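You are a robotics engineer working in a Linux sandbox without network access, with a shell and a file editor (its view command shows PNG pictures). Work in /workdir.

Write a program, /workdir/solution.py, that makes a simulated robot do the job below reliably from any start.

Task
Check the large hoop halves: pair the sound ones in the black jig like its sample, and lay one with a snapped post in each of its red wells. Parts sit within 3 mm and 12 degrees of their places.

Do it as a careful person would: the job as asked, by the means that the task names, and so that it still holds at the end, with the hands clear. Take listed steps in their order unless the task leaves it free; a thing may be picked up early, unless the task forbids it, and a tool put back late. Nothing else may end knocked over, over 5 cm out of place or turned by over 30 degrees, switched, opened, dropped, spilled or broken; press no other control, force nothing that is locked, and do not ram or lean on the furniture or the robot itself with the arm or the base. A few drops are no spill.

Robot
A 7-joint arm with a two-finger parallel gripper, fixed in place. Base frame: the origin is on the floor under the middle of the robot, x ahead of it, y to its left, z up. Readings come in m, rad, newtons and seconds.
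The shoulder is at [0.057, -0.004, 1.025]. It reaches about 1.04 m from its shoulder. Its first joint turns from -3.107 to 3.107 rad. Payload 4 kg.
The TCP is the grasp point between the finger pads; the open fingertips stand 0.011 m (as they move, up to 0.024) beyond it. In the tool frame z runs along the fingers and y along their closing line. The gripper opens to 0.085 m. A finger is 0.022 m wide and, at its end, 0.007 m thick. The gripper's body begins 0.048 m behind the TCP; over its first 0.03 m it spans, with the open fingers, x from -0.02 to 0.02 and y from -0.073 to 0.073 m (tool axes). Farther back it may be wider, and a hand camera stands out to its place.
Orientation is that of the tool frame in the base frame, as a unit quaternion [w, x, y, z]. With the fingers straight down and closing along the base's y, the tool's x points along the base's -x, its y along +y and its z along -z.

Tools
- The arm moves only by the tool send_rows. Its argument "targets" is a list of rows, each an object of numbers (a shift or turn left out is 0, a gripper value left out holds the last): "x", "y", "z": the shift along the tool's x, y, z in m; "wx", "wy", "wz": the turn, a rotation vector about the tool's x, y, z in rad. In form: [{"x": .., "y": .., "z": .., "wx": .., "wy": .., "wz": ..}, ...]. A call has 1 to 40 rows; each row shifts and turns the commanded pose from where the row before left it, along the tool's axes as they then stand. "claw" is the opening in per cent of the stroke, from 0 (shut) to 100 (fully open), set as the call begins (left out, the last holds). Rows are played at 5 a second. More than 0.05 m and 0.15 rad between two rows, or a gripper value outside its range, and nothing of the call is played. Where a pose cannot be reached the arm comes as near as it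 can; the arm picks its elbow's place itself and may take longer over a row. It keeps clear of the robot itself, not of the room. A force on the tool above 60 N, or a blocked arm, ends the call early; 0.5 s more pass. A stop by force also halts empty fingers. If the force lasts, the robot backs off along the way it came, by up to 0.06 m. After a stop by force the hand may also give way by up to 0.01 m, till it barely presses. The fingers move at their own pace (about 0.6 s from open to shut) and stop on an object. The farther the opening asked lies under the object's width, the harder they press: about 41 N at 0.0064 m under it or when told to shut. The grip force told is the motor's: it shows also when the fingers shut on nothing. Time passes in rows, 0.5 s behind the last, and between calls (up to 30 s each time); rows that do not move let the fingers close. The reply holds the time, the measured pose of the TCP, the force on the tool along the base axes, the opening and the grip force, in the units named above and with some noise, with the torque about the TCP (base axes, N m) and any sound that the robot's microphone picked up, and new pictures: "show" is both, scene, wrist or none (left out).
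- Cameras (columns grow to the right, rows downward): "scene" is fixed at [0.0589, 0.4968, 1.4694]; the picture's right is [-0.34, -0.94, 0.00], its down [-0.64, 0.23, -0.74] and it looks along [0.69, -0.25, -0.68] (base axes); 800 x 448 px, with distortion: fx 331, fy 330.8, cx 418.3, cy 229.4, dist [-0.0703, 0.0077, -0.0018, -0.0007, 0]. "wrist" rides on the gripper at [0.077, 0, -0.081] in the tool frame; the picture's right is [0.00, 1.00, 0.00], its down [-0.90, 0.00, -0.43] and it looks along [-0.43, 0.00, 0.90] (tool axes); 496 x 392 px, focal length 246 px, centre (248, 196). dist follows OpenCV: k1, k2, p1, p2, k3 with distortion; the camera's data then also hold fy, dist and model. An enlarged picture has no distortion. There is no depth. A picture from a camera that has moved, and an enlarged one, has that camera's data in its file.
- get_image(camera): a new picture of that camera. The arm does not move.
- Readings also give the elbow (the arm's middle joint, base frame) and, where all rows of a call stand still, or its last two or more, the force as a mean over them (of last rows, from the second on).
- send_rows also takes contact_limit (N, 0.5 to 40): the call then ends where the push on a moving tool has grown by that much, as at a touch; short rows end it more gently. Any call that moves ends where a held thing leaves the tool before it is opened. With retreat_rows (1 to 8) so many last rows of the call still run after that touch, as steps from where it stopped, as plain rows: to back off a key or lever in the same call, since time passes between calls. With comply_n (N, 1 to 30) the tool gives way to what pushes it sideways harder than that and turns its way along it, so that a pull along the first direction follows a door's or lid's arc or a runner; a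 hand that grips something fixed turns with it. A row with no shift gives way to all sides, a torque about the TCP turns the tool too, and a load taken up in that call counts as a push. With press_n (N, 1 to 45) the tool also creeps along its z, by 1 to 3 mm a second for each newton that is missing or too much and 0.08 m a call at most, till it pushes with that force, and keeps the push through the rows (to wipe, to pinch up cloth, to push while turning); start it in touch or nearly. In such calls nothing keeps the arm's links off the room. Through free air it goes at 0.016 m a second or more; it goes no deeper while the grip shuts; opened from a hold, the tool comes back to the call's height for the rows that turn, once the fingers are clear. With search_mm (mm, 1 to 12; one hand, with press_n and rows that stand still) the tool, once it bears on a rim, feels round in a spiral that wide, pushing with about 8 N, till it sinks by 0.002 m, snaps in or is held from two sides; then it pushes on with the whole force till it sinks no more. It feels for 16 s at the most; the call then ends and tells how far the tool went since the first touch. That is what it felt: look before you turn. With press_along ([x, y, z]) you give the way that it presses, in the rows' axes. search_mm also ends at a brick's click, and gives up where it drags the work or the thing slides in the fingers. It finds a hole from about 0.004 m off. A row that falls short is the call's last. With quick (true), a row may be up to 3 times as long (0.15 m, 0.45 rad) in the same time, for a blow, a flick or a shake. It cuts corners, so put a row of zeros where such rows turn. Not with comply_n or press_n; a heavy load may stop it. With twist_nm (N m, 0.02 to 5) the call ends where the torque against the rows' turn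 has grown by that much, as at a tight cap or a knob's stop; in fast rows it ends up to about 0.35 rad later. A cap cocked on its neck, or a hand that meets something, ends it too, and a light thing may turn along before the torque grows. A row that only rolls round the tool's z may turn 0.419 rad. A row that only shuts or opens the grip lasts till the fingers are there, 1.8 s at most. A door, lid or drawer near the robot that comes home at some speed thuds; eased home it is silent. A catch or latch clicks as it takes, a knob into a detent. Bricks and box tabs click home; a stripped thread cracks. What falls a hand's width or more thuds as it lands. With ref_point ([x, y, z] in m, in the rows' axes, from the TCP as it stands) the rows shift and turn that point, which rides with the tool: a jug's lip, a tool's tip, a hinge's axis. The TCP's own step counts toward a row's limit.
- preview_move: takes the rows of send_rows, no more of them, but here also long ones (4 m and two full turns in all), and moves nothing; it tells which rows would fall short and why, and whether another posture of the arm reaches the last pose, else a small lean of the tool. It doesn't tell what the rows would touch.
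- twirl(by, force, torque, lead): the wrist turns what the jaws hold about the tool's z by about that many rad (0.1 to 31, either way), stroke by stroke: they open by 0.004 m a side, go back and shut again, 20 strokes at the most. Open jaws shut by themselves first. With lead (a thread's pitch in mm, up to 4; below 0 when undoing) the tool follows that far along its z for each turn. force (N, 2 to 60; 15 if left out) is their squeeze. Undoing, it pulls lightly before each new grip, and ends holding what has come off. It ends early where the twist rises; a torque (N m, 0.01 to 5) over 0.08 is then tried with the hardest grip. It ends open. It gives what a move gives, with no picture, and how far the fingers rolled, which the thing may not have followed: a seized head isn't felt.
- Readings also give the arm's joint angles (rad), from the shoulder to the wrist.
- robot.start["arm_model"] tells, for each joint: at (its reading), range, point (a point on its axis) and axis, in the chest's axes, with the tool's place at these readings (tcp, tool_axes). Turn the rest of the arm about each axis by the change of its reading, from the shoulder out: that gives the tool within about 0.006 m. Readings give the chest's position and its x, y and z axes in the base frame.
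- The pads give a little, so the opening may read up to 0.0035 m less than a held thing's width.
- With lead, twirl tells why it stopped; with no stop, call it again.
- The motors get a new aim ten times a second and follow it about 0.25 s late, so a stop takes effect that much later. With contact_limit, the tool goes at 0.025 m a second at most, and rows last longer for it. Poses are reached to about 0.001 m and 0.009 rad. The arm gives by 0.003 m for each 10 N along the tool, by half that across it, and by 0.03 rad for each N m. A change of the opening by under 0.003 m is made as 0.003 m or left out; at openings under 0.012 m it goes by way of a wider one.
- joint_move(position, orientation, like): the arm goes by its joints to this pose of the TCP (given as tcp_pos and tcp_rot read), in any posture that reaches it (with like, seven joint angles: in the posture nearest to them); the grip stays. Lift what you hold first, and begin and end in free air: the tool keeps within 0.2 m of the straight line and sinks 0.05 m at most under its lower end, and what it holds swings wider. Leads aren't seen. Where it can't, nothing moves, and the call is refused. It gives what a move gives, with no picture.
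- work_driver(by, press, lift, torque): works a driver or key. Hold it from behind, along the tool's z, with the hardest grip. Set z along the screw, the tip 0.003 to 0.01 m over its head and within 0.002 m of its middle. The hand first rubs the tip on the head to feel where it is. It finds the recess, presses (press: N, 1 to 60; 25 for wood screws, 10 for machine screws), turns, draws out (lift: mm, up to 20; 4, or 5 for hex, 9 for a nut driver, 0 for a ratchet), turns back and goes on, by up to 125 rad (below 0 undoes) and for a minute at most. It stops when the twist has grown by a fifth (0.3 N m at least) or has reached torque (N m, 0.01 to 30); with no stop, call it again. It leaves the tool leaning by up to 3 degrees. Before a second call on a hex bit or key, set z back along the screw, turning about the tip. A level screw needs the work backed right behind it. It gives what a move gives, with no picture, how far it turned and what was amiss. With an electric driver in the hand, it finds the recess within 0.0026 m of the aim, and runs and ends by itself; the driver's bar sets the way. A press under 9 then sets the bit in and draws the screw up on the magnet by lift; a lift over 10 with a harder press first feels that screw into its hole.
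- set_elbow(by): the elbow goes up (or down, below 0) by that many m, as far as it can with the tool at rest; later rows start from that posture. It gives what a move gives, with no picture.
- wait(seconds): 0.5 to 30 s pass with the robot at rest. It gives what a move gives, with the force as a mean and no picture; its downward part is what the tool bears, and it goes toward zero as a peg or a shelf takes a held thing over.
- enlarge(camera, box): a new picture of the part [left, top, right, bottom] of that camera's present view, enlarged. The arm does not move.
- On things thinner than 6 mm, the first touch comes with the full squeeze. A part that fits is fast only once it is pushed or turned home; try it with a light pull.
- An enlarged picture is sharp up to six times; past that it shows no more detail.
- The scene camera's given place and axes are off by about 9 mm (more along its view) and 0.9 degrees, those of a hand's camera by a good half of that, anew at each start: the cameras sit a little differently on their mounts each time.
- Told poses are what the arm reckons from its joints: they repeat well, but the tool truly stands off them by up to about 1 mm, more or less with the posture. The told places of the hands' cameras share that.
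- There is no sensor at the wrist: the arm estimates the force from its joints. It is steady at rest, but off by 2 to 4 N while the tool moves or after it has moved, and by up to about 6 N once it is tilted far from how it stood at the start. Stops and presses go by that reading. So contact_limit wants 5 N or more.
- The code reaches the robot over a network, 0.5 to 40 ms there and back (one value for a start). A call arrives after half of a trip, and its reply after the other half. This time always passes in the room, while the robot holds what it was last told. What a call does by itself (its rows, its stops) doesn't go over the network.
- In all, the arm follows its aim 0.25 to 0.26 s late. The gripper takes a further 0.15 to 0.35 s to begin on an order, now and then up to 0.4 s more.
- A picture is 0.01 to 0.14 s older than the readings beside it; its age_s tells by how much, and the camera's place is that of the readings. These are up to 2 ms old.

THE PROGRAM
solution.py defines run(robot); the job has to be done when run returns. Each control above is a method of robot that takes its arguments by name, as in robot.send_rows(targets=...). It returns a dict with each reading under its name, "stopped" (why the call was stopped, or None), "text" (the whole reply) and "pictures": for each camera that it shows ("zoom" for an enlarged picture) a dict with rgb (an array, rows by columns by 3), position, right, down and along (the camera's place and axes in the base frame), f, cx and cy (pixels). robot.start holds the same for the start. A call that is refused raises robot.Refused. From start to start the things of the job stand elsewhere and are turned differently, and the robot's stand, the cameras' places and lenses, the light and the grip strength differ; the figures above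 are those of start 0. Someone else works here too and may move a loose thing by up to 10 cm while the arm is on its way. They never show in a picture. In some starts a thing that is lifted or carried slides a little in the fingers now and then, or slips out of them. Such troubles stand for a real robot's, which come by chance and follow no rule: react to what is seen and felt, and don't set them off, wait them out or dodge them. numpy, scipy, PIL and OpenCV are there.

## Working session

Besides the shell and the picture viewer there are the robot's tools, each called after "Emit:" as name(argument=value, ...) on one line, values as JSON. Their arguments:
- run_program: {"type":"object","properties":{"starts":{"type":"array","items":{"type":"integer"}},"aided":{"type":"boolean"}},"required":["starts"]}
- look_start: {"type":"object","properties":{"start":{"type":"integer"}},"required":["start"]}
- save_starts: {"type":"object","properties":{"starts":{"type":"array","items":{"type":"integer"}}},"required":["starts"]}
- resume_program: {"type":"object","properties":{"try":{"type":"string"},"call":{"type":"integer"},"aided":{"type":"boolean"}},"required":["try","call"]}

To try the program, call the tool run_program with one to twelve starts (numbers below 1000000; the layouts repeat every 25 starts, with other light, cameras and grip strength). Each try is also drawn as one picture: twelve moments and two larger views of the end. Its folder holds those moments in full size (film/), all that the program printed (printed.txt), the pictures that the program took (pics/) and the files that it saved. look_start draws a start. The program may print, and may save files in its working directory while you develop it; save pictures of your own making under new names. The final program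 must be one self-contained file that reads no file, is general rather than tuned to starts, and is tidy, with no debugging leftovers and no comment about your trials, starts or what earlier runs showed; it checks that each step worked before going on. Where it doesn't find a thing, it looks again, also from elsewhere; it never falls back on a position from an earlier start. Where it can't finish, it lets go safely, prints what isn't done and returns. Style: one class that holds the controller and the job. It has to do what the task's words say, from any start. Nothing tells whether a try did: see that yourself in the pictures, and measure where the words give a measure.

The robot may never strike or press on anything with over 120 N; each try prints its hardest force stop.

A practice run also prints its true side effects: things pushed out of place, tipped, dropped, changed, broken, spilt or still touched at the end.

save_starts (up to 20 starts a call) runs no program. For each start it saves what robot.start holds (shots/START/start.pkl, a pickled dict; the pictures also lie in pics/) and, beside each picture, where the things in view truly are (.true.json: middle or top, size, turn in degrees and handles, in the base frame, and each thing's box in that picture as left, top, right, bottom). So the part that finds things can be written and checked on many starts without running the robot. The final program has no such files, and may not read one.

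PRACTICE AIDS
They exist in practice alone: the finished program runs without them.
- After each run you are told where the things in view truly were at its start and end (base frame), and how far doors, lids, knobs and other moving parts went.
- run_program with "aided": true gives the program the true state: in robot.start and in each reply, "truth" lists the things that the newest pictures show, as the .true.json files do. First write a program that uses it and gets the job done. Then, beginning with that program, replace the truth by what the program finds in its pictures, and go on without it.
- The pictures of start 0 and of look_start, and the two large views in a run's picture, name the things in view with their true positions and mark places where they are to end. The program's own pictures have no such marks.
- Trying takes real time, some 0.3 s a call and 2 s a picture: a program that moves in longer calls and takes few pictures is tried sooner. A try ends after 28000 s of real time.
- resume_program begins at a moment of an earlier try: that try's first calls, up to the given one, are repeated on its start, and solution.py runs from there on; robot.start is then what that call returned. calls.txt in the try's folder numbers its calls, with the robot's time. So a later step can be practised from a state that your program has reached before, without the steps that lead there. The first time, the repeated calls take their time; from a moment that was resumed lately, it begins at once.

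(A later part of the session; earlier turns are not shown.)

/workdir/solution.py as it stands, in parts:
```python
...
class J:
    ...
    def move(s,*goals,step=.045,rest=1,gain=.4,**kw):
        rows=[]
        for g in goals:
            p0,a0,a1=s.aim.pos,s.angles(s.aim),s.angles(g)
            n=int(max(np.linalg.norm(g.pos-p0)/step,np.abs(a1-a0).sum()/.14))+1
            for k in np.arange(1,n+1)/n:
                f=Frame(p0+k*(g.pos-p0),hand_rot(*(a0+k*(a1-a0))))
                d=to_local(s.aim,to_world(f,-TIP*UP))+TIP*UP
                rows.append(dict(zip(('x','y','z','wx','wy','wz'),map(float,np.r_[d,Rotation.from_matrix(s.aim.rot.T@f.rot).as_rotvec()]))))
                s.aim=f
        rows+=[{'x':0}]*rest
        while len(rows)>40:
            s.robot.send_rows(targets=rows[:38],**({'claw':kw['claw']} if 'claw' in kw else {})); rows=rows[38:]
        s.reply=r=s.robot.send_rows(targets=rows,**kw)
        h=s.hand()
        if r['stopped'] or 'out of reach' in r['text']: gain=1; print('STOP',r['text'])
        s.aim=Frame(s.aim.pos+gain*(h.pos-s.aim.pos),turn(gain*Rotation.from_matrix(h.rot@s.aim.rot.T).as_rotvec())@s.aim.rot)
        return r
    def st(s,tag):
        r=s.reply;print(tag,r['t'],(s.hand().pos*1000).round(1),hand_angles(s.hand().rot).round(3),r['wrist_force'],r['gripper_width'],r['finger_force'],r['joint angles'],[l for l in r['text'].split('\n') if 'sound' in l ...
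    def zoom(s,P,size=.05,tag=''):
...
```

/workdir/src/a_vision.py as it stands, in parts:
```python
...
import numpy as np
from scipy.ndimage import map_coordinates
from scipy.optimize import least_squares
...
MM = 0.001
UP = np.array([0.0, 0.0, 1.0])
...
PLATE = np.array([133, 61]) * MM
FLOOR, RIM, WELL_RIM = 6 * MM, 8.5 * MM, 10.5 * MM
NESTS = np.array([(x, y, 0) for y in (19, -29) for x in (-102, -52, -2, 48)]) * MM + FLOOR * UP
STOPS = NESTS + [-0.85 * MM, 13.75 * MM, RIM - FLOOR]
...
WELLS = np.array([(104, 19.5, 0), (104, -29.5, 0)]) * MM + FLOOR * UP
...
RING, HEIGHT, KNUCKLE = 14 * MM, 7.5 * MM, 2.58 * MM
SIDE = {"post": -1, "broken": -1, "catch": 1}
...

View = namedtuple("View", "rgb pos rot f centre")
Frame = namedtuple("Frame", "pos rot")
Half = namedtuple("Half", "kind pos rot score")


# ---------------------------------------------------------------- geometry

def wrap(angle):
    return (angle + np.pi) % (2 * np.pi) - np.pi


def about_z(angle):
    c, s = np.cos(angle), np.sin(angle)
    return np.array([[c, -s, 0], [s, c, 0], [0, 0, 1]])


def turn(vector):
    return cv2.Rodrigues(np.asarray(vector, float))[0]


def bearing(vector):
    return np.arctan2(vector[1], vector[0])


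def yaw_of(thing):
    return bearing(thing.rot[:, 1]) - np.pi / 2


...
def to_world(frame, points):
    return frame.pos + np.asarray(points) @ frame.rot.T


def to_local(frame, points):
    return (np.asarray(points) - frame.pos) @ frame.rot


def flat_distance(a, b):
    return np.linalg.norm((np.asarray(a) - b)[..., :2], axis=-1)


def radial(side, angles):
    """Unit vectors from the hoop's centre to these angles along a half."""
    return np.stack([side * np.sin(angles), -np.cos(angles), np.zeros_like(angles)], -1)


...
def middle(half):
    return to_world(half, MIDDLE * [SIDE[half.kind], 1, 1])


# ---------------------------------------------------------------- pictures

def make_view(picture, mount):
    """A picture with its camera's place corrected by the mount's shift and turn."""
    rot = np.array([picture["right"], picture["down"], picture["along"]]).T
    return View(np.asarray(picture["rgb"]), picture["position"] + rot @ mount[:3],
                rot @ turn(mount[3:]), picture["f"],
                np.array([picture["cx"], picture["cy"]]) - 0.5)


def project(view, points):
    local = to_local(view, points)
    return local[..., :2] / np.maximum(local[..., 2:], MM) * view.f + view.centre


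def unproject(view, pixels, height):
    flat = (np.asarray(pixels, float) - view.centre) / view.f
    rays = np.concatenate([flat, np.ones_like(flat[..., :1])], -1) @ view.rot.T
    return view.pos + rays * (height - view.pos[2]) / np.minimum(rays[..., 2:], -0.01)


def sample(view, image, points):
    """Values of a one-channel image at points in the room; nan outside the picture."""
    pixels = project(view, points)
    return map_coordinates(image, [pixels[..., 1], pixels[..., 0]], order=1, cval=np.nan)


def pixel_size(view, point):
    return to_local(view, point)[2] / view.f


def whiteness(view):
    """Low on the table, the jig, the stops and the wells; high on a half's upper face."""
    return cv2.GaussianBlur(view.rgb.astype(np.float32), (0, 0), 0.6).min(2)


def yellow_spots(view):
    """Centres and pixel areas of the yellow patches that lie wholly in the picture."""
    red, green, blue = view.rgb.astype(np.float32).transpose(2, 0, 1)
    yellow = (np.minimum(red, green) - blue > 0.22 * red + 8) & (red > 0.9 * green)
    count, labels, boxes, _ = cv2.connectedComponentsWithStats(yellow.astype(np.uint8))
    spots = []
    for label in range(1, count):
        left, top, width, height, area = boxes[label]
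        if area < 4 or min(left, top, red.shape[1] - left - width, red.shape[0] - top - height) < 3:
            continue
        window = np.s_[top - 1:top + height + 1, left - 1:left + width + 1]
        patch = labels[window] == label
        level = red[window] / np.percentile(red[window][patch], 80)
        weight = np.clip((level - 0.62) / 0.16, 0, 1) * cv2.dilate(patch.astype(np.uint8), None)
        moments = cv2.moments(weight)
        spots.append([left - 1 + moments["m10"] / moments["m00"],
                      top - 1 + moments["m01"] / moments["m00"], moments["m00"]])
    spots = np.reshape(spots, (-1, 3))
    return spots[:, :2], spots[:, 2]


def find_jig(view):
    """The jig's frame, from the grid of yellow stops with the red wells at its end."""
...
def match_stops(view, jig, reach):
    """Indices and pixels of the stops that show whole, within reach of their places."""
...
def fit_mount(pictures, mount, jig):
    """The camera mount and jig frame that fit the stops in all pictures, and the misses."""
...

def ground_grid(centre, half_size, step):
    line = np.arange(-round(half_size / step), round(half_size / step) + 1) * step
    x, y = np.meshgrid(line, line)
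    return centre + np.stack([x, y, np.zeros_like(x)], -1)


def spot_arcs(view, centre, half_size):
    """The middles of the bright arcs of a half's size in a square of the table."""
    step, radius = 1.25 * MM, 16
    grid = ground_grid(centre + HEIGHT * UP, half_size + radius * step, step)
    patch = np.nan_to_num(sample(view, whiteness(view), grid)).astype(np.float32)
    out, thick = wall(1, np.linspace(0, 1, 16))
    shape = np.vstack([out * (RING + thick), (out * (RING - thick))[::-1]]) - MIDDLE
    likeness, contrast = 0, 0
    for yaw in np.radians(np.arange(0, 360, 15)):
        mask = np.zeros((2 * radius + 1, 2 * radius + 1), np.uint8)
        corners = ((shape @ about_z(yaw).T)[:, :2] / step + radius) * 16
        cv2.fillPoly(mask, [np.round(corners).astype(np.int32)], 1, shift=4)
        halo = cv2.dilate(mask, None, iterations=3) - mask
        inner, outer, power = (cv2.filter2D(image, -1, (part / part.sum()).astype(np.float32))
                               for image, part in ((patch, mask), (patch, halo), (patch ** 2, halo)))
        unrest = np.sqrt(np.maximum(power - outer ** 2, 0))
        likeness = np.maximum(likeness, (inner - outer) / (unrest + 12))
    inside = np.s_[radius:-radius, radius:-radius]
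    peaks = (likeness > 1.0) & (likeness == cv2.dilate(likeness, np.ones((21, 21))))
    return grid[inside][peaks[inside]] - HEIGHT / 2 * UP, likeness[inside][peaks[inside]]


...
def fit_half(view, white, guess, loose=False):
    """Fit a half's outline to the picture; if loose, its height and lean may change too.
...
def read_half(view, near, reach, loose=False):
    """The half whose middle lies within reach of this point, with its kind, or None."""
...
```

View /tmp/m.png

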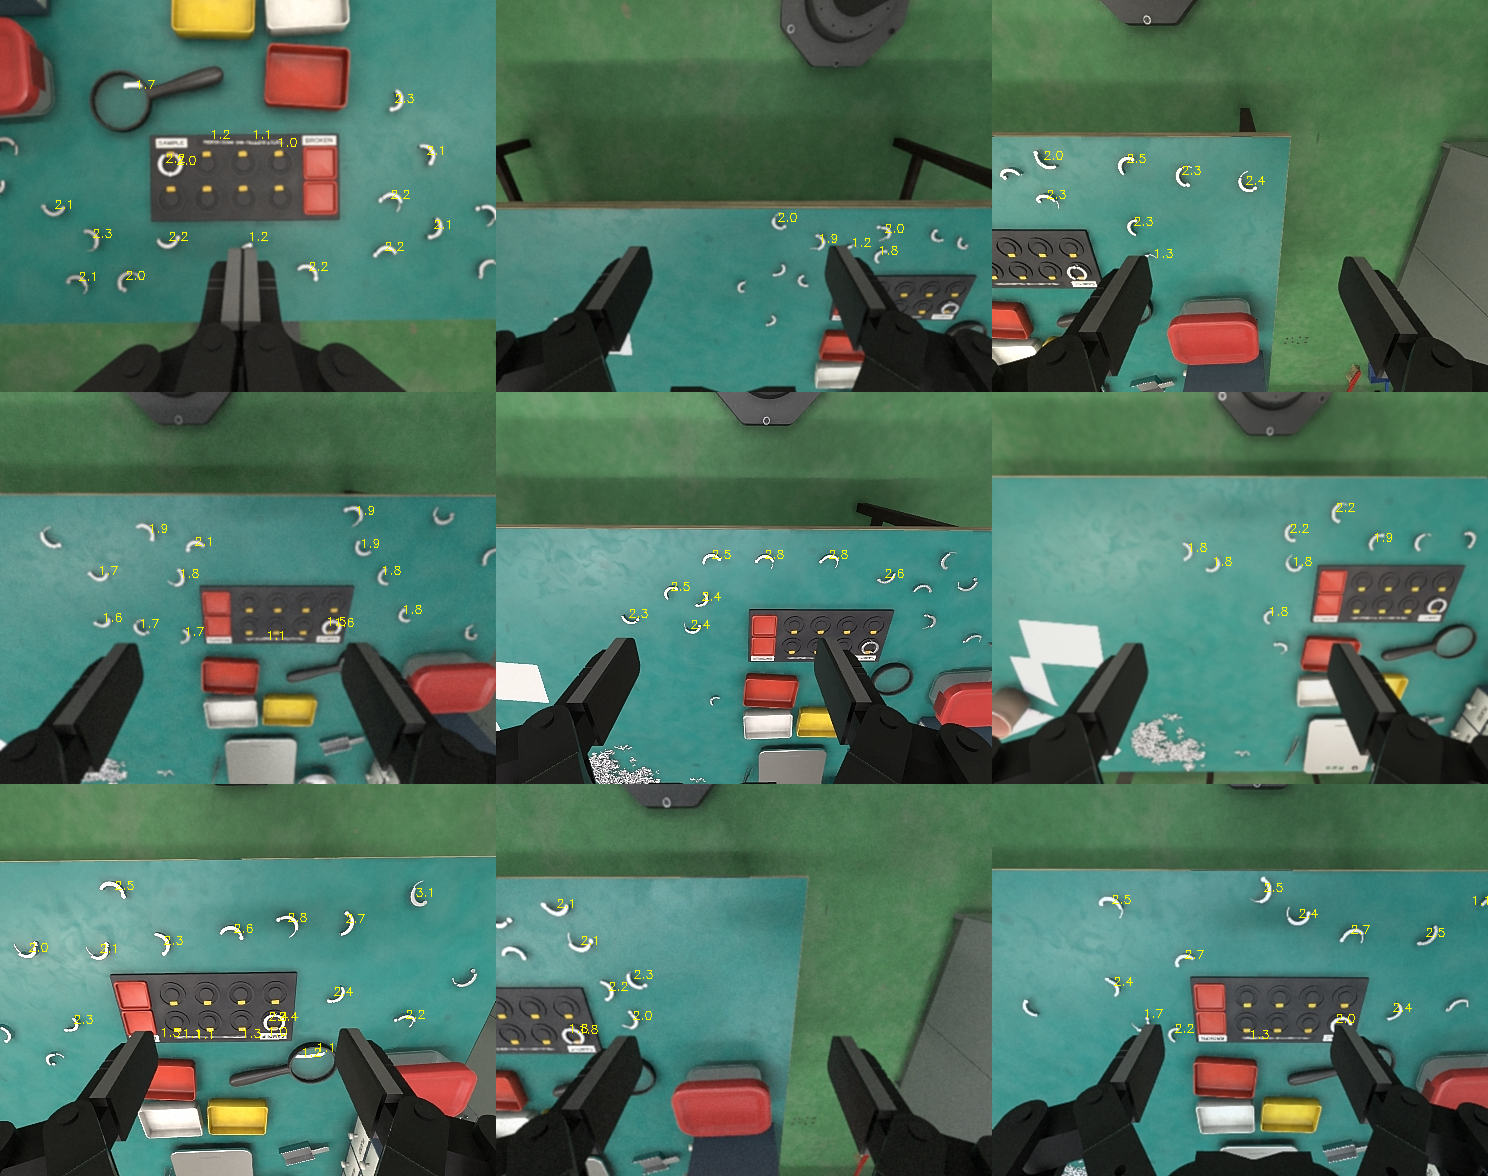

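```bash
cd /workdir && python3 - <<'E'
s=open('src/a_vision.py').read()
s=s.replace("(likeness > 1.0)","(likeness > 1.2)").replace(" - HEIGHT / 2 * UP, likeness[inside][peaks[inside]]"," - HEIGHT / 2 * UP")
s=s.replace('''def flat_distance(''','''def placed(frame, thing):
    """A thing given in this frame, as it stands in the room."""
    return thing._replace(pos=to_world(frame, thing.pos), rot=frame.rot @ thing.rot)


def relative(frame, thing):
    """A thing in the room, as it stands in this frame."""
    return thing._replace(pos=to_local(frame, thing.pos), rot=frame.rot.T @ thing.rot)


def raised(thing, height):
    return thing._replace(pos=thing.pos + height * UP)


def flat_distance(''')
s=s.replace('''    count, labels, boxes, _ = cv2.connectedComponentsWithStats(yellow.astype(np.uint8))
''','''    bridge = np.ones((5, 5))
    yellow = cv2.morphologyEx(yellow.astype(np.uint8), cv2.MORPH_CLOSE, bridge)
    count, labels, boxes, _ = cv2.connectedComponentsWithStats(yellow)
''')
s=s.replace('''def ground_grid(''','''def track_jig(view, jig):
    """The jig's frame after a small slide, or None if its stops don't show where they were."""
    def moved(x):
        return Frame(jig.pos + [x[0], x[1], 0], about_z(x[2]) @ jig.rot)

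    def misses(x):
        return np.r_[(places - to_world(moved(x), STOPS[stops]))[:, :2].ravel() / (0.25 * MM),
                     x / [MM, MM, 0.006]]

    stops, pixels = match_stops(view, jig, 5 * MM)
    if len(stops) < 2:
        return None
    places = unproject(view, pixels, jig.pos[2] + RIM)
    return moved(least_squares(misses, np.zeros(3), loss="soft_l1", x_scale=MM).x)


def ground_grid(''')
s+='''

def clearance_maps(view, half, jig):
    """Round a half, the distances to any other thing and to bulky things beside the jig."""
    def distances(mask):
        return MM * (distance_transform_edt(np.pad(~mask, 20, "edge") & FENCE)[20:-20, 20:-20]
                     - distance_transform_edt(mask))

    grid = ground_grid(middle(half) + 2 * MM * UP, SURROUNDINGS, MM)
    smooth = cv2.GaussianBlur(view.rgb.astype(np.float32) + 1, (0, 0), 1.5)
    red, green, blue = (sample(view, smooth[..., channel], grid) for channel in range(3))
    on_plate = (abs(to_local(jig, grid)[..., :2]) < PLATE + 3 * MM).all(-1)
    things = red / green > 0.82
    bulky = binary_opening(things & ~on_plate, np.ones((11, 11)))
    if on_jig(jig, middle(half)):
        white = np.minimum(red, blue)
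        things = np.where(on_plate, white > 1.8 * np.nanmedian(white[on_plate]), things)
    own = to_local(half, grid)
    itself = (flat_distance(own, 0) < RING + 4.5 * MM) & (own[..., 0] * SIDE[half.kind] > -8 * MM)
    return distances(binary_opening(things & ~itself, np.ones((2, 2)))), distances(bulky)


def on_jig(jig, point, margin=0.0):
    return bool(np.all(abs(to_local(jig, point)[:2]) < PLATE + margin))
'''
s=s.replace('''        return MM * (distance_transform_edt(np.pad(~mask, 20, "edge") & FENCE)[20:-20, 20:-20]
                     - distance_transform_edt(mask))
''','''        if not mask.any():
            return np.full(mask.shape, SURROUNDINGS)
        return MM * (distance_transform_edt(~mask) - distance_transform_edt(mask))
''')
s=s.replace("from scipy.ndimage import map_coordinates","from scipy.ndimage import binary_opening, distance_transform_edt, map_coordinates")
s=s.replace('''View = namedtuple(''','''# The hand.  Its frame is the tool's, moved out to the fingertips.
TIP, STROKE = 24 * MM, 85.3 * MM
FINGERS_DOWN = np.diag([1.0, -1.0, -1.0])
TOUCH = 8.0
CLEAR_HEIGHT, CARRY_HEIGHT, HOVER = 80 * MM, 28 * MM, 20 * MM
SURROUNDINGS = 70 * MM

View = namedtuple(''')
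s=s.replace('''Half = namedtuple("Half", "kind pos rot score")
''','''Half = namedtuple("Half", "kind pos rot score")
Grip = namedtuple("Grip", "pos rot opening shut widths cost")

# Where the halves belong, in the order of work: each catch's knuckle lies over its post half's.
PLACES = [Half(kind, nest, np.eye(3), 0) for nest in NESTS[1:] for kind in ("post", "catch")]
PLACES += [Half("broken", well + [8 * MM, 2 * MM, 0], np.eye(3), 0) for well in WELLS]
''')
open('src/a_vision.py','w').write(s)
E
cat > src/b_job.py <<'E'


# ---------------------------------------------------------------- the hand

def hand_rot(heading, tilt=0.0, roll=0.0):
    """The hand with its camera towards the heading and its fingers tilted that way."""
    return about_z(heading) @ FINGERS_DOWN @ turn([0, tilt, 0]) @ turn([roll, 0, 0])


def hand_angles(rot):
    return Rotation.from_matrix(rot @ FINGERS_DOWN).as_euler("ZYX") * [1, -1, 1]


def row_between(start, end):
    shift = to_local(start, to_world(end, -TIP * UP)) + TIP * UP
    spin = Rotation.from_matrix(start.rot.T @ end.rot).as_rotvec()
    return dict(zip(("x", "y", "z", "wx", "wy", "wz"), np.r_[shift, spin].tolist()))


def grips_for(side):
    """Ways to hold a half, in its frame.

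    Only an upright grip from end to end, at no cost, suits the jig.  The tilted ones and
    those across the wall serve to fetch a half that lies far off or hemmed in.
    """
    centre, heading, width = {-1: ([-6.0, -1.2], 14, 28.3), 1: ([3.3, -1.4], -14, 31.2)}[side]
    ends = (38 * MM, (width - 5.6) * MM, ((width - 1) * MM, 32 * MM))
    across = (19 * MM, 3 * MM, (3.8 * MM, 12 * MM))
    options = [(np.r_[centre, 3.0] * MM, np.radians(heading), 0.0, ends, 0.0),
               (np.array([side * 10.5, -2, 3.0]) * MM, np.radians(side * 80), 0.0, across, 1.5)]
    for tilt in (0.55, 0.8):
        options.append((np.r_[centre, 2.0] * MM, np.radians(heading), tilt, ends, 1 + tilt))
        options += [(radial(side, angle) * (RING - MM) + 2.3 * MM * UP, side * angle, tilt,
                     (19 * MM, 0.0, (3 * MM, 9 * MM)), 2 + tilt)
                    for angle in np.radians([45, 70, 95, 120])]
    for (point, heading, tilt, jaws, cost), flip in itertools.product(options, (0, np.pi)):
        rot = hand_rot(heading + flip, tilt)
        yield Grip(point + (11 * MM if tilt else 0) * rot[:, 0], rot, *jaws, cost)


def finger_hull(opening):
    """Points on the outside of the fingers and their links, in the hand's frame."""
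    levels = [(0, 11, 0), (0, 11, 4), (0, 11, 7.5), (10, 11, 14), (25, 11, 17),
              (42, 14, 24), (58, 20, 32), (75, 20, 40)]
    return np.array([(along * wide * MM, side * (opening / 2 + thick * MM), -back * MM)
                     for back, wide, thick in levels
                     for along in np.linspace(-1, 1, 7) for side in (-1, 1)])


class HoopSorter:
    """The arm's controller and the job."""

    def __init__(self, robot):
        self.robot = robot
        self.reply = robot.start
        self.aim = self.start_hand = self.hand()
        model = robot.start["arm_model"]
        shoulder, elbow, wrist = np.array(model["point"])[[1, 3, 5]]
        self.shoulder = shoulder + robot.start["chest position"]
        self.arm_length = np.linalg.norm(elbow - shoulder) + np.linalg.norm(wrist - elbow)
        self.hand_length = np.linalg.norm(model["tcp"] - wrist) + TIP
        self.mount = np.zeros(6)
        self.jig = None
        self.loose = []       # halves that are still to be placed
        self.seated = {}      # by index into PLACES: the half as it sits, in the jig's frame
        self.grip = None      # the grip in use, where it was taken
        self.held = None      # the half in the fingers, in the hand's frame

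    # ------------------------------------------------------------ moving

    def hand(self):
        rot = Rotation.from_quat(np.roll(self.reply["tcp_rot"], -1)).as_matrix()
        return Frame(self.reply["tcp_pos"] + TIP * rot[:, 2], rot)

    def angles(self, pose):
        """Heading, tilt and roll, with the heading counted so that the last joint can follow."""
        angles = hand_angles(pose.rot)
        outward = bearing(pose.pos - self.shoulder)
        angles[0] = outward + wrap(angles[0] - outward)
        return angles

    def stretch(self, pose):
        """The way from the shoulder to the wrist at this pose of the hand."""
        return to_world(pose, -self.hand_length * UP) - self.shoulder

    def reaches(self, pose):
        return 0.3 < np.linalg.norm(self.stretch(pose)) < self.arm_length - 17 * MM

    def drawn_in(self, pose):
        """The pose, drawn in level as far as it takes to keep the elbow bent."""
        stretch = self.stretch(pose)
        room = np.sqrt((self.arm_length - 7 * MM) ** 2 - stretch[2] ** 2)
        excess = max(0.0, 1 - room / flat_distance(stretch, 0))
        return Frame(pose.pos - excess * stretch * [1, 1, 0], pose.rot)

    def move(self, *goals, opening=None, step=0.045, trust=0.4, **options):
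        """Take the hand through these poses; False if the move ended early.

        The commanded pose isn't told, so it is tracked, and drawn towards the readings by trust.
        """
        path = [self.aim]
        for goal in goals:
            start, angles = path[-1], self.angles(path[-1])
            shift, swing = goal.pos - start.pos, self.angles(goal) - angles
            count = int(max(np.linalg.norm(shift) / step, abs(swing).sum() / 0.14)) + 1
            path += [self.drawn_in(Frame(start.pos + k * shift, hand_rot(*(angles + k * swing))))
                     for k in np.arange(1, count + 1) / count]
        path += [path[-1]] * (1 if goals else 2)
        if opening is not None:
            options["claw"] = 100 * opening / STROKE
        for first in range(0, len(path) - 1, 40):
            part = path[first:first + 41]
            self.reply = self.robot.send_rows(targets=list(map(row_between, part, part[1:])), **options)
            if self.reply["stopped"] or "out of reach" in self.reply["text"]:
                self.aim = self.hand()
                return False
        aim, hand = path[-1], self.hand()
        slack = Rotation.from_matrix(hand.rot @ aim.rot.T).as_rotvec()
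        self.aim = Frame(aim.pos + trust * (hand.pos - aim.pos), turn(trust * slack) @ aim.rot)
        return True

    def above(self, pose, height):
        """The pose, raised if need be to this height over the table."""
        return raised(pose, max(0.0, self.jig.pos[2] + height - pose.pos[2]))

    def swing_to(self, pose):
        """Go to a pose in free air by the joints, with the elbow up and the wrist unwound."""
        like = [bearing(pose.pos - self.shoulder), 0.5, 0, 1.5, 0, 0.8, 0]
        self.reply = self.robot.joint_move(
            position=to_world(pose, -TIP * UP).tolist(), like=like,
            orientation=np.roll(Rotation.from_matrix(pose.rot).as_quat(), 1).tolist())
        self.aim = self.hand()

    def travel(self, pose, **options):
        """Take the empty hand to a pose, over everything that stands near the jig."""
        pose = self.above(pose, CLEAR_HEIGHT)
        if not self.move(self.above(self.aim, CLEAR_HEIGHT), pose, **options):
            self.swing_to(self.drawn_in(pose))
            if not self.move(pose, **options):
                raise RuntimeError("the arm doesn't get where it is sent")

    def settle(self, pose, across):
        """Bring the hand closely onto a pose, most closely along the direction across.

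        The joints stick on tiny corrections, so each new approach starts a little higher.
        """
        self.move(pose)
        for _ in range(10):
            miss = self.hand().pos - pose.pos
            if abs(miss @ across) < 0.25 * MM and np.linalg.norm(miss) < 0.7 * MM:
                break
            target = pose._replace(pos=pose.pos - 0.3 * miss)
            if not self.move(raised(target, 2 * MM), target, trust=0.2):
                break

    # ------------------------------------------------------------ looking

    def viewpoint(self, point, distant=False):
        """A pose from which the camera looks down on a point, clear of the fingers."""
        sight = np.array([-0.06, 0, 0.24] if distant else [0.03, 0, 0.115])
        for tilt in np.arange(0.4 if distant else 0.0, 0.85, 0.1):
            rot = hand_rot(bearing(point - self.shoulder), tilt)
            pose = Frame(point - rot @ sight, rot)
            if np.linalg.norm(self.stretch(pose)) < self.arm_length - 25 * MM:
                break
        return pose

    def view(self):
        return make_view(self.reply["pictures"]["wrist"], self.mount)

    def zoom(self, point, size):
        """An enlarged view of a square of this size round a point."""
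        camera = relative(self.start_hand, make_view(self.robot.start["pictures"]["wrist"], self.mount))
        camera = placed(self.hand(), camera)
        shape = np.array(camera.rgb.shape[1::-1])
        half = shape / 2 * np.clip(size / pixel_size(camera, point) / shape[1], 1 / 6, 1)
        centre = np.clip(project(camera, point), half, shape - half)
        box = np.round(np.r_[centre - half, centre + half]).astype(int).tolist()
        return make_view(self.robot.enlarge(camera="wrist", box=box)["pictures"]["zoom"], self.mount)

    def search_jig(self):
        """Look along the table until the jig shows."""
        ahead = bearing(self.start_hand.pos - self.shoulder) / 2
        for distance, aside in itertools.product((0.52, 0.62), (0, 0.45, -0.45, 0.9, -0.9)):
            heading = ahead + aside
            spot = self.shoulder + about_z(heading) @ [distance, 0, 0]
            self.swing_to(Frame(np.r_[spot[:2], self.start_hand.pos[2]], hand_rot(heading, 0.44)))
            self.move(opening=0, show="wrist")
            self.jig = find_jig(self.view())
            if self.jig is not None:
                return
        raise RuntimeError("the jig is nowhere in sight")

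    def calibrate(self):
        """Measure the camera's mount and the jig's place on the stops, seen from all sides."""
        pictures = [self.reply["pictures"]["wrist"]]
        for height, heading, tilt in ((0.14, 0, 0.44), (0.12, -1.6, 0), (0.11, 0, -0.1),
                                      (0.08, 1.6, 0.6), (0.07, 1.6, 0), (0.07, -1.6, 0)):
            self.move(Frame(to_world(self.jig, [-0.02, -0.02, height]),
                            hand_rot(yaw_of(self.jig) + np.pi / 2 + heading, tilt)),
                      opening=STROKE, show="wrist")
            pictures.append(self.reply["pictures"]["wrist"])
            self.mount, self.jig, misses = fit_mount(pictures, self.mount, self.jig)
        return len(misses) >= 50 and misses.std() < 0.4 * MM

    def sits(self, view, index, least_score):
        """The half at a place, in the jig's frame, if one is seen to sit there properly."""
        place = PLACES[index]
        expected = placed(self.jig, self.seated.get(index, place))
        half = relative(self.jig, fit_half(view, whiteness(view), expected))
        if (half.score >= least_score and flat_distance(middle(half), middle(place)) < 2.2 * MM
                and abs(wrap(yaw_of(half))) < np.radians(9)):
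            return half
        return None

    def inspect_jig(self):
        """See where the jig stands and whether the halves put into it still sit there."""
        self.travel(self.viewpoint(to_world(self.jig, [0, -0.03, 0]), distant=True),
                    opening=0, show="wrist")
        view = self.view()
        jig = track_jig(view, self.jig)
        if jig is None:
            table = self.jig.pos[2]
            self.search_jig()
            view = self.view()
            centre = unproject(view, project(view, self.jig.pos), table)
            jig = track_jig(view, self.jig._replace(pos=centre))
        if jig is None:
            raise RuntimeError("the jig's stops can't be made out")
        self.jig = jig
        for index in sorted(self.seated):
            if PLACES[index].kind != "catch":
                view = self.zoom(to_world(jig, PLACES[index].pos), 0.06)
            unfounded = PLACES[index].kind == "catch" and index - 1 not in self.seated
            if unfounded or self.sits(view, index, 0.5) is None:
                del self.seated[index]

    def survey(self):
        """Find and check every half that doesn't yet sit in its place."""
        known, self.loose = self.loose, []
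        sample_pair = [Half(kind, NESTS[0], np.eye(3), 0) for kind in ("post", "catch")]
        fixed = [placed(self.jig, half) for half in sample_pair + list(self.seated.values())]
        for along in (-0.3, -0.15, 0, 0.15, 0.3):
            self.travel(self.viewpoint(to_world(self.jig, [along, -0.03, 0]), distant=True),
                        opening=0, show="wrist")
            centre = to_world(self.jig, [along, 0.02, 0])
            for point in spot_arcs(self.view(), centre, 0.28):
                if (abs(to_local(self.jig, point)[0] - along * 1.3) > 0.16
                        or any(flat_distance(point, middle(half)) < 11 * MM
                               for half in fixed + self.loose)):
                    continue
                half = next((half for half in known if flat_distance(point, middle(half)) < 5 * MM), None)
                half = half or self.read(point, 0.07, 8 * MM)[0]
                if half and all(flat_distance(middle(half), middle(other)) > 5 * MM
                                for other in fixed + self.loose):
                    self.loose.append(half)

    def read(self, point, size, reach):
        """The half near a point of the table or the jig, or None; and the view of it."""
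        stray = on_jig(self.jig, point, 5 * MM)
        point = np.r_[point[:2], self.jig.pos[2] + HEIGHT / 2 + stray * (FLOOR + RIM) / 2]
        view = self.zoom(point, size)
        return read_half(view, point, reach, stray), view

    # ------------------------------------------------------------ handling

    def choose_grip(self, half, view):
        """The best grip on a half that the arm reaches and the fingers have room for."""
        low, bulky = clearance_maps(view, half, self.jig)
        stray = on_jig(self.jig, middle(half), 5 * MM)
        level = Frame(np.r_[half.pos[:2], self.jig.pos[2] + stray * (FLOOR + 0.3 * MM)],
                      about_z(yaw_of(half)))

        def cost(grip):
            hull = to_world(grip, finger_hull(grip.opening))
            cells = ((hull - middle(half))[:, 1::-1].T + SURROUNDINGS) / MM
            heights = hull[:, 2] - level.pos[2]
            gap = min(map_coordinates(low, cells[:, heights < HEIGHT + MM], order=1, cval=1).min(),
                      map_coordinates(bulky, cells[:, heights < 0.066], order=1, cval=1).min())
            twist = abs(self.angles(grip)[0] - bearing(grip.pos - self.shoulder))
            return grip.cost + 0.1 * twist + 10 * (twist > 2.5) + 2 * np.sqrt(max(0, 1.5 - gap / MM))

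        grips = [placed(level, grip) for grip in grips_for(SIDE[half.kind])]
        grip = min(filter(self.reaches, grips), key=cost, default=None)
        return grip._replace(cost=1) if grip and stray else grip

    def holding(self):
        least, most = self.grip.widths
        return self.reply["finger_force"] > 4 and least < self.reply["gripper_width"] < most

    def pick(self, half, grip):
        """Take a half off the table or the jig; False if it isn't in the fingers afterwards."""
        stray = on_jig(self.jig, middle(half), 5 * MM)
        self.travel(grip, opening=grip.opening)
        if not self.move(raised(grip, HOVER), contact_limit=TOUCH):
            return False
        if not stray:
            seen, _ = self.read(middle(half), 0.055, 4 * MM)
            if seen is None or abs(wrap(yaw_of(seen) - yaw_of(half))) > 0.2:
                return False
            if seen.kind != half.kind and not grip.cost:
                return False
            grip, half = placed(seen, relative(half, grip)), seen
        if not self.move(grip, contact_limit=TOUCH):
            return False
        miss = self.hand().pos - grip.pos
        if abs(miss[2]) > 0.6 * MM or np.linalg.norm(miss) > 1.5 * MM:
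            self.move(raised(grip, 2 * MM), grip, contact_limit=TOUCH)
        self.move(opening=grip.shut, trust=0)
        hand = self.hand()
        centred = half._replace(pos=half.pos - to_local(hand, grip.pos)[1] * hand.rot[:, 1])
        self.grip, self.held = grip, relative(hand, centred)
        if not self.holding():
            self.release()
        return self.held is not None

    def release(self):
        """Open the fingers where they are and draw them up."""
        opening = min(self.grip.opening, self.grip.widths[1] + 5 * MM)
        self.move(opening=opening, trust=0)
        self.held = None
        self.move(raised(self.aim, HOVER))

    def carry(self, pose, **options):
        """Bring the held half over a pose of the hand; False if it is lost on the way."""
        height = CARRY_HEIGHT + (10 * MM if self.grip.cost else 0)
        arrived = self.move(self.above(self.aim, height), self.above(pose, height), pose, **options)
        if not self.holding():
            self.release()
        return arrived and self.held is not None

    def lay_down(self, pose):
        """Set the held half down on the table at this pose of the hand."""
        self.carry(raised(pose, 12 * MM))
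        if self.held is None:
            return None
        self.move(raised(pose, 0.7 * MM), contact_limit=TOUCH)
        half = placed(self.hand(), self.held)
        self.release()
        return half

    def free_spot(self, grip):
        """A pose like this grip's over bare table, well within the upright hand's reach."""
        spots = to_world(self.jig, [(x, y, 0) for x in np.arange(-0.3, 0.31, 0.02)
                                    for y in np.arange(-0.15, 0, 0.02) if abs(x) > 0.19 or y < -0.11])
        taken = [middle(half) for half in self.loose] + [grip.pos]
        for _ in range(5):
            room = flat_distance(spots[:, None], np.array(taken)).min(1)
            merit = (20 * np.minimum(room, 0.06) - 2 * abs(flat_distance(spots, self.shoulder) - 0.62)
                     - 0.5 * flat_distance(spots, grip.pos))
            spot = spots[merit.argmax()]
            self.travel(self.viewpoint(spot))
            if is_bare(self.zoom(spot, 0.1), spot, 0.038):
                swing = about_z(bearing(spot - self.shoulder) - bearing(grip.pos - self.shoulder))
                height = grip.pos[2] - FLOOR * on_jig(self.jig, grip.pos, 5 * MM)
                return Frame(np.r_[spot[:2], height], swing @ grip.rot)
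            taken.append(spot)
        raise RuntimeError("there is no free spot on the table")

    def entry(self, index):
        """The pose in which a half has the most room to go into its place, in the jig's frame."""
        place = PLACES[index]
        if place.kind == "post":
            return place._replace(pos=place.pos + [0.1 * MM, 0.6 * MM, 0.7 * MM], rot=about_z(-0.015))
        if place.kind == "broken":
            return raised(place, 2.3 * MM)
        post = self.seated[index - 1]
        across = np.clip(((post.pos - place.pos)[0] - 0.3 * MM) / 2, -0.4 * MM, 0.2 * MM)
        return place._replace(pos=place.pos + [across, 0.1 * MM, 0.7 * MM],
                              rot=about_z(np.clip(wrap(yaw_of(post)) + 0.025, -0.03, 0.07)))

    def hand_for(self, half):
        """The upright pose of the hand that brings the held half to this pose."""
        rot = hand_rot(hand_angles(half.rot @ self.held.rot.T)[0])
        return Frame(half.pos - rot @ self.held.pos, rot)

    def check_held(self):
        """Measure the half in the fingers; False if it no longer lies as it was taken."""
        expected = placed(self.hand(), self.held)
        view = self.zoom(middle(expected), 0.045)
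        seen = fit_half(view, whiteness(view), expected)
        shift, swing = middle(seen) - middle(expected), wrap(yaw_of(seen) - yaw_of(expected))
        if seen.score < 0.45 or np.linalg.norm(shift) > 1.2 * MM or abs(swing) > 0.08:
            return False
        blend = seen._replace(pos=(seen.pos + expected.pos) / 2, rot=about_z(swing / 2) @ expected.rot)
        self.held = relative(self.hand(), blend)
        return True

    def insert(self, index):
        """Lower the held half into its place; False if it keeps meeting something."""
        entry = self.entry(index)
        for x, y, yaw in ((0, 0, 0), (0, 0, 0), (0.3, 0, 0.02), (0.3, 0, -0.02), (-0.4, 0, 0), (0, 0.5, 0)):
            pose = self.hand_for(placed(self.jig, placed(entry, Frame(np.array([x, y, 0]) * MM, about_z(yaw)))))
            self.settle(raised(pose, 4.3 * MM), self.jig.rot[:, 0])
            if not self.holding():
                return False
            self.move(pose, step=2.5 * MM, trust=0)
            if self.hand().pos[2] - pose.pos[2] < 1.1 * MM:
                return True
        return False

    def put(self, index):
        """Bring the held half to its place; False unless it is then seen to sit there."""
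        if not self.carry(raised(self.hand_for(placed(self.jig, self.entry(index))), 10 * MM), show="wrist"):
            return False
        jig = track_jig(self.view(), self.jig)
        if jig is None:
            return False
        self.jig = jig
        if not (self.check_held() and self.insert(index)):
            return False
        self.release()
        half = self.sits(self.zoom(to_world(self.jig, PLACES[index].pos + 4 * MM * UP), 0.05), index, 0.7)
        if half is not None:
            self.seated[index] = half
        return half is not None

    # ------------------------------------------------------------ the job

    def open_places(self):
        return [index for index in range(len(PLACES)) if index not in self.seated]

    def next_task(self):
        """The next half to move and its place, which is None for a stray on the jig."""
        strays = [half for half in self.loose if on_jig(self.jig, middle(half), 5 * MM)]
        if strays:
            return max(strays, key=lambda half: half.kind == "catch"), None
        for index in self.open_places():
            halves = [half for half in self.loose if half.kind == PLACES[index].kind]
            if halves and (PLACES[index].kind != "catch" or index - 1 in self.seated):
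                return min(halves, key=lambda half: flat_distance(half.pos, self.shoulder)), index
        return None

    def handle(self, listed, index):
        """Put a half in its place, or first where it can be gripped well; False on a setback."""
        self.loose = [half for half in self.loose if half is not listed]
        self.travel(self.viewpoint(middle(listed)), opening=38 * MM)
        half, view = self.read(middle(listed), 2 * SURROUNDINGS, 6 * MM)
        grip = half and self.choose_grip(half, view)
        if grip is None:
            return False
        if grip.cost or index is None:
            spot = self.free_spot(grip)
            half = self.pick(half, grip) and self.lay_down(spot)
        elif half.kind == PLACES[index].kind:
            done = self.pick(half, grip) and self.put(index)
            if self.held is not None:
                self.lay_down(self.grip)
            return done
        if half:
            self.loose.append(half)
        return bool(half)

    def work(self):
        for _ in range(3):
            self.search_jig()
            if self.calibrate():
                break
        else:
            raise RuntimeError("the jig can't be measured well enough")
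        fruitless = 0
        while self.open_places() and fruitless < 6:
            before = len(self.seated)
            self.survey()
            for _ in range(3 * len(PLACES)):
                task = self.next_task()
                if task is None or not self.handle(*task):
                    break
            self.inspect_jig()
            fruitless = 0 if len(self.seated) > before else fruitless + 1

    def run(self):
        try:
            self.work()
        except (RuntimeError, self.robot.Refused) as trouble:
            print("Stopped:", trouble)
        missing = [PLACES[index].kind for index in self.open_places()]
        print("Not done, still to be placed: " + ", ".join(missing) if missing else "All halves are in place.")


def run(robot):
    HoopSorter(robot).run()
E
cat >> src/a_vision.py <<'E'


def is_bare(view, point, radius):
    """Whether nothing but table shows within this radius of a point."""
    grid = ground_grid(point, radius, MM)
    smooth = cv2.GaussianBlur(view.rgb.astype(np.float32) + 1, (0, 0), 1.5)
    things = sample(view, smooth[..., 0] / smooth[..., 1], grid) > 0.82
    return np.sum(things & (flat_distance(grid, point) < radius)) < 8
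E
cat > src/z_dev.py <<'E'


# ---- development logging
import pickle, traceback, inspect
class Tap:
    def __init__(s, robot):
        s.r=robot; s.start=robot.start; s.Refused=robot.Refused; s.n=0; s.truth=None; s.log=[]; s.job=None; s.t=0
    def __getattr__(s, name):
        def call(**kw):
            r=getattr(s.r,name)(**kw); s.n+=1; s.t=r.get('t',s.t)
            if r.get('pictures'):
                s.truth=r.get('truth')
                st=[f.function for f in inspect.stack(0)[1:12] if f.function not in ('w','move','travel','zoom','run','work','handle')]
                for k,p in r['pictures'].items():
                    p=dict(p);p['rgb']=cv2.imencode('.png',np.asarray(p['rgb']))[1]
                    s.log.append(dict(n=s.n,cam=k,pic=p,stack=st,mount=s.job.mount,jig=s.job.jig and tuple(s.job.jig),truth=s.truth,held=s.job.held and tuple(s.job.held),hand=tuple(s.job.hand()),point=getattr(s.job,'zp',None)))
            ls=[l for l in r['text'].split('\n') if any(w in l for w in ('stop','reach','sound','heard','short'))and 'stops so far' not in l]
            if ls: print('   !!',s.n,name,ls,r.get('tcp_pos'),r.get('gripper_width'),r.get('joint angles'))
            return r
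        return call
def fh(h):
    return 'None' if not h else f'{h.kind} {(middle(h)*1000).round(1)} yaw {np.degrees(wrap(yaw_of(h))):.1f} sc {h.score:.2f}'
class Dev(HoopSorter):
    def p(s,*a): print(f'[{s.robot.n} {s.robot.t:.0f}]',*a)
    def tr(s,P):
        T=[t for t in s.robot.truth or [] if 'half' in t['name']]
        if not T: return ''
        t=min(T,key=lambda t:np.linalg.norm(t['centre']-P))
        return f"| T {t['name'][:6]} {t['centre']} {t['yaw']} {t['tilt']}" if flat_distance(t['centre'],P)<.02 else '| T none'
    def zoom(s,point,size):
        s.zp=point; return super().zoom(point,size)
    def calibrate(s):
        r=super().calibrate(); s.p('calib',r,s.mount,s.jig.pos,np.degrees(yaw_of(s.jig)).round(2)); return r
    def survey(s):
        s.quiet=True; super().survey(); s.quiet=False
        s.p('SURVEY',{k:sum(h.kind==k for h in s.loose) for k in SIDE},'open',[PLACES[i].kind[0] for i in s.open_places()],sorted(round(float(h.score),2) for h in s.loose)[:4])
    def inspect_jig(s):
        b=set(s.seated); super().inspect_jig(); s.p('INSPECT lost',b-set(s.seated),s.jig.pos)
    def read(s,point,size,reach):
        h,v=super().read(point,size,reach)
        if not getattr(s,'quiet',0) or (h and h.score<.8): s.p(' read',fh(h),s.tr(point))
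        return h,v
    def choose_grip(s,h,v):
        g=super().choose_grip(h,v)
        if not g or g.cost: s.p(' GRIP',g and (g.cost,s.angles(g).round(2),g.opening),'r',flat_distance(h.pos,s.shoulder).round(3))
        return g
    def pick(s,h,g):
        r=super().pick(h,g); s.p(' pick' if r else ' PICKFAIL',s.reply['gripper_width'],s.reply['finger_force'],'z',((s.hand().pos[2]-s.jig.pos[2])*1000).round(1)); return r
    def release(s):
        if not s.holding(): s.p(' RELEASE-EMPTY',s.reply['gripper_width'],s.reply['finger_force'],s.hand().pos)
        super().release()
    def check_held(s):
        e=placed(s.hand(),s.held); r=super().check_held()
        p=dict(s.robot.log[-1]['pic']);p['rgb']=cv2.imdecode(p['rgb'],1);v=make_view(p,s.mount);f=fit_half(v,whiteness(v),e)
        s.p(' held' if r else ' HELDFAIL',((middle(f)-middle(e))@s.hand().rot*1000).round(2)[:2],np.degrees(wrap(yaw_of(f)-yaw_of(e))).round(1),round(f.score,2),s.reply['gripper_width'],'jig',(s.jig.pos[:2]*1000).round(2),np.degrees(yaw_of(s.jig)).round(2),(middle(e)[2]*1000).round(1),s.tr(middle(e)))
        return r
    def settle(s,*a):
        s.ns+=1; return super().settle(*a)
    def insert(s,i):
        s.ns=0;n=s.robot.n; r=super().insert(i); h=relative(s.jig,placed(s.hand(),s.held))
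        s.p(' insert' if r and s.ns==1 else ' INSERT',r,s.ns,s.robot.n-n,((h.pos-PLACES[i].pos)*1000).round(2),np.degrees(wrap(yaw_of(h))).round(1),s.reply['wrist_force']); return r
    def sits(s,v,i,least):
        r=super().sits(v,i,least)
        h=relative(s.jig,fit_half(v,whiteness(v),placed(s.jig,s.seated.get(i,PLACES[i]))))
        s.p(' sits' if r else ' SITSFAIL',i,((h.pos-PLACES[i].pos)*1000).round(2)[:2],np.degrees(wrap(yaw_of(h))).round(1),round(h.score,2),s.tr(middle(placed(s.jig,h)))); return r
    def handle(s,h,i):
        s.p('HANDLE',i,fh(h)); r=super().handle(h,i)
        if not r: s.p('SETBACK')
        return r
def run(robot):
    np.set_printoptions(suppress=True,linewidth=200,precision=4)
    tap=Tap(robot); job=tap.job=Dev(tap)
    try: job.run()
    except Exception: print(traceback.format_exc())
    pickle.dump(tap.log,open('log.pkl','wb'))
E
cat > build.sh <<'E'
cd /workdir
if [ "$1" = final ]; then cat src/a_vision.py src/b_job.py > solution.py; else cat src/a_vision.py src/b_job.py src/z_dev.py $1 > solution.py; fi
python3 -c "import solution"
E
sh build.sh
```

```text
(no output)
```

Emit:
run_program(starts=[1], aided=true)

```text
start 1: the program ran to its end; ended at 521 s after 366 calls; force stops 0; side effects: none; picture: runs/008_start1/film.png
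truly, at the start (base frame, m): black pairing jig middle [0.675, 0.0, 0.767], turned -90.0 degrees; post half middle [0.529, 0.236, 0.764], turned 154.0 degrees; beaded catch half middle [0.568, 0.001, 0.764], turned 90.0 degrees; post half middle [0.59, 0.216, 0.764], turned 105.0 degrees; broken hoop half middle [0.587, 0.109, 0.764], turned -11.0 degrees; beaded catch half middle [0.663, 0.348, 0.764], turned -135.0 degrees; post half middle [0.722, 0.334, 0.764], turned 172.0 degrees; beaded catch half middle [0.633, 0.267, 0.764], turned -167.0 degrees; post half middle [0.532, 0.167, 0.764], turned -130.0 degrees; beaded catch half middle [0.602, -0.265, 0.764], turned -97.0 degrees; post half middle [0.545, -0.339, 0.764], turned -142.0 degrees; beaded catch half middle [0.543, -0.087, 0.764], turned -14.0 degrees; post half middle [0.641, -0.205, 0.764], turned 156.0 degrees; beaded catch half middle [0.781, -0.211, 0.764], turned -91.0 degrees; broken hoop half middle [0.568, -0.196, 0.764], turned 169.0 degrees; post half middle [0.621, -0.34, 0.764], turned 128.0 degrees
truly, at the end (base frame, m): black pairing jig middle [0.675, 0.0, 0.767], turned -90.0 degrees; post half middle [0.694, 0.007, 0.77], turned -90.0 degrees; beaded catch half middle [0.693, -0.005, 0.77], turned -90.0 degrees; post half middle [0.694, -0.042, 0.77], turned -89.0 degrees; broken hoop half middle [0.587, 0.109, 0.764], turned -11.0 degrees; beaded catch half middle [0.663, 0.348, 0.764], turned -135.0 degrees; post half middle [0.722, 0.334, 0.764], turned 172.0 degrees; beaded catch half middle [0.63, 0.265, 0.764], turned -171.0 degrees; post half middle [0.694, 0.058, 0.77], turned -91.0 degrees; beaded catch half middle [0.693, -0.054, 0.77], turned -89.0 degrees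; post half middle [0.645, 0.108, 0.77], turned -90.0 degrees; beaded catch half middle [0.693, 0.046, 0.77], turned -89.0 degrees; post half middle [0.641, -0.205, 0.764], turned 156.0 degrees; beaded catch half middle [0.781, -0.211, 0.764], turned -91.0 degrees; broken hoop half middle [0.568, -0.196, 0.764], turned 169.0 degrees; post half middle [0.621, -0.34, 0.764], turned 128.0 degrees
.645, 0.108, 0.77] -90.0 0
[282 408] INSPECT lost set() [ 0.6745 -0.      0.7598]
[290 423] SURVEY {'post': 3, 'broken': 2, 'catch': 4} open ['c', 'p', 'c', 'p', 'c', 'p', 'c', 'b', 'b'] [0.89, 0.9, 0.91, 0.91]
[290 423] HANDLE 7 catch [629.4 266.3 763.6] yaw -169.9 sc 1.00
[292 428]  read catch [629.8 266.3 763.6] yaw -169.9 sc 1.00 | T beaded [0.631, 0.266, 0.764] -170.0 0
[295 432]  read catch [629.9 266.  763.6] yaw -170.2 sc 1.00 | T beaded [0.631, 0.266, 0.764] -170.0 0
[298 437]  pick 0.0312 28.7 z 3.3
[300 440]  held [-0.71 -0.67] -1.2 0.84 0.0312 jig [674.75  -0.08] -90.17 781.4 | T beaded [0.645, 0.095, 0.782] -90.0 1
[330 472]  INSERT False 6 30 [-0.5   1.21  3.89] 0.5 [0.7, -1.1, 5.5]
[334 478] SETBACK
[336 481]  sits 0 [0.05 1.07] -1.5 0.81 | T post h [0.694, 0.058, 0.77] -91.0 0
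[336 481]  sits 1 [-0.15  0.42] 0.6 0.94 | T beaded [0.693, 0.046, 0.77] -89.0 0
[337 481]  sits 2 [0.29 0.43] 0.5 0.83 | T post h [0.694, 0.007, 0.77] -90.0 0
[337 481]  sits 3 [ 0.55 -0.13] 0.3 0.94 | T beaded [0.693, -0.005, 0.77] -90.0 0
[338 481]  sits 4 [-0.24  0.64] 1.2 0.79 | T post h [0.694, -0.042, 0.77] -89.0 0
[338 481]  sits 5 [-0.57 -0.04] 1.2 0.94 | T beaded [0.693, -0.054, 0.77] -89.0 0
[339 481]  sits 6 [-0.09  0.14] 0.4 0.91 | T post h [0.645, 0.108, 0.77] -90.0 0
[339 481] INSPECT lost set() [0.6745 0.0002 0.7598]
[349 495] SURVEY {'post': 3, 'broken': 2, 'catch': 4} open ['c', 'p', 'c', 'p', 'c', 'p', 'c', 'b', 'b'] [0.89, 0.9, 0.91, 0.91]
[349 495] HANDLE 7 catch [629.1 265.5 763.6] yaw -171.3 sc 1.00
[351 500]  read catch [629.2 265.1 763.6] yaw -171.4 sc 1.00 | T beaded [0.631, 0.265, 0.764] -171.0 0
[354 505]  read catch [629.6 265.3 763.6] yaw -171.6 sc 1.00 | T beaded [0.631, 0.265, 0.764] -171.0 0
[356 508]  pick 0.0312 28.5 z 3.1
[361 518] SETBACK
[363 521]  sits 0 [0.2  1.12] -1.0 0.81 | T post h [0.694, 0.058, 0.77] -91.0 0
[363 521]  sits 1 [0.02 0.47] 0.6 0.94 | T beaded [0.693, 0.046, 0.77] -89.0 0
[364 521]  sits 2 [0.43 0.53] 0.7 0.83 | T post h [0.694, 0.007, 0.77] -90.0 0
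[364 521]  sits 3 [ 0.71 -0.04] 0.4 0.94 | T beaded [0.693, -0.005, 0.77] -90.0 0
[365 521]  sits 4 [-0.17  0.68] 1.3 0.81 | T post h [0.694, -0.042, 0.77] -89.0 0
[365 521]  sits 5 [-0.49  0.01] 1.3 0.95 | T beaded [0.693, -0.054, 0.77] -89.0 0
[366 521]  sits 6 [0.07 0.26] 0.3 0.91 | T post h [0.645, 0.108, 0.77] -90.0 0
[366 521] INSPECT lost set() [0.6744 0.0001 0.7598]
Not done, still to be placed: catch, post, catch, post, catch, post, catch, broken, broken
```

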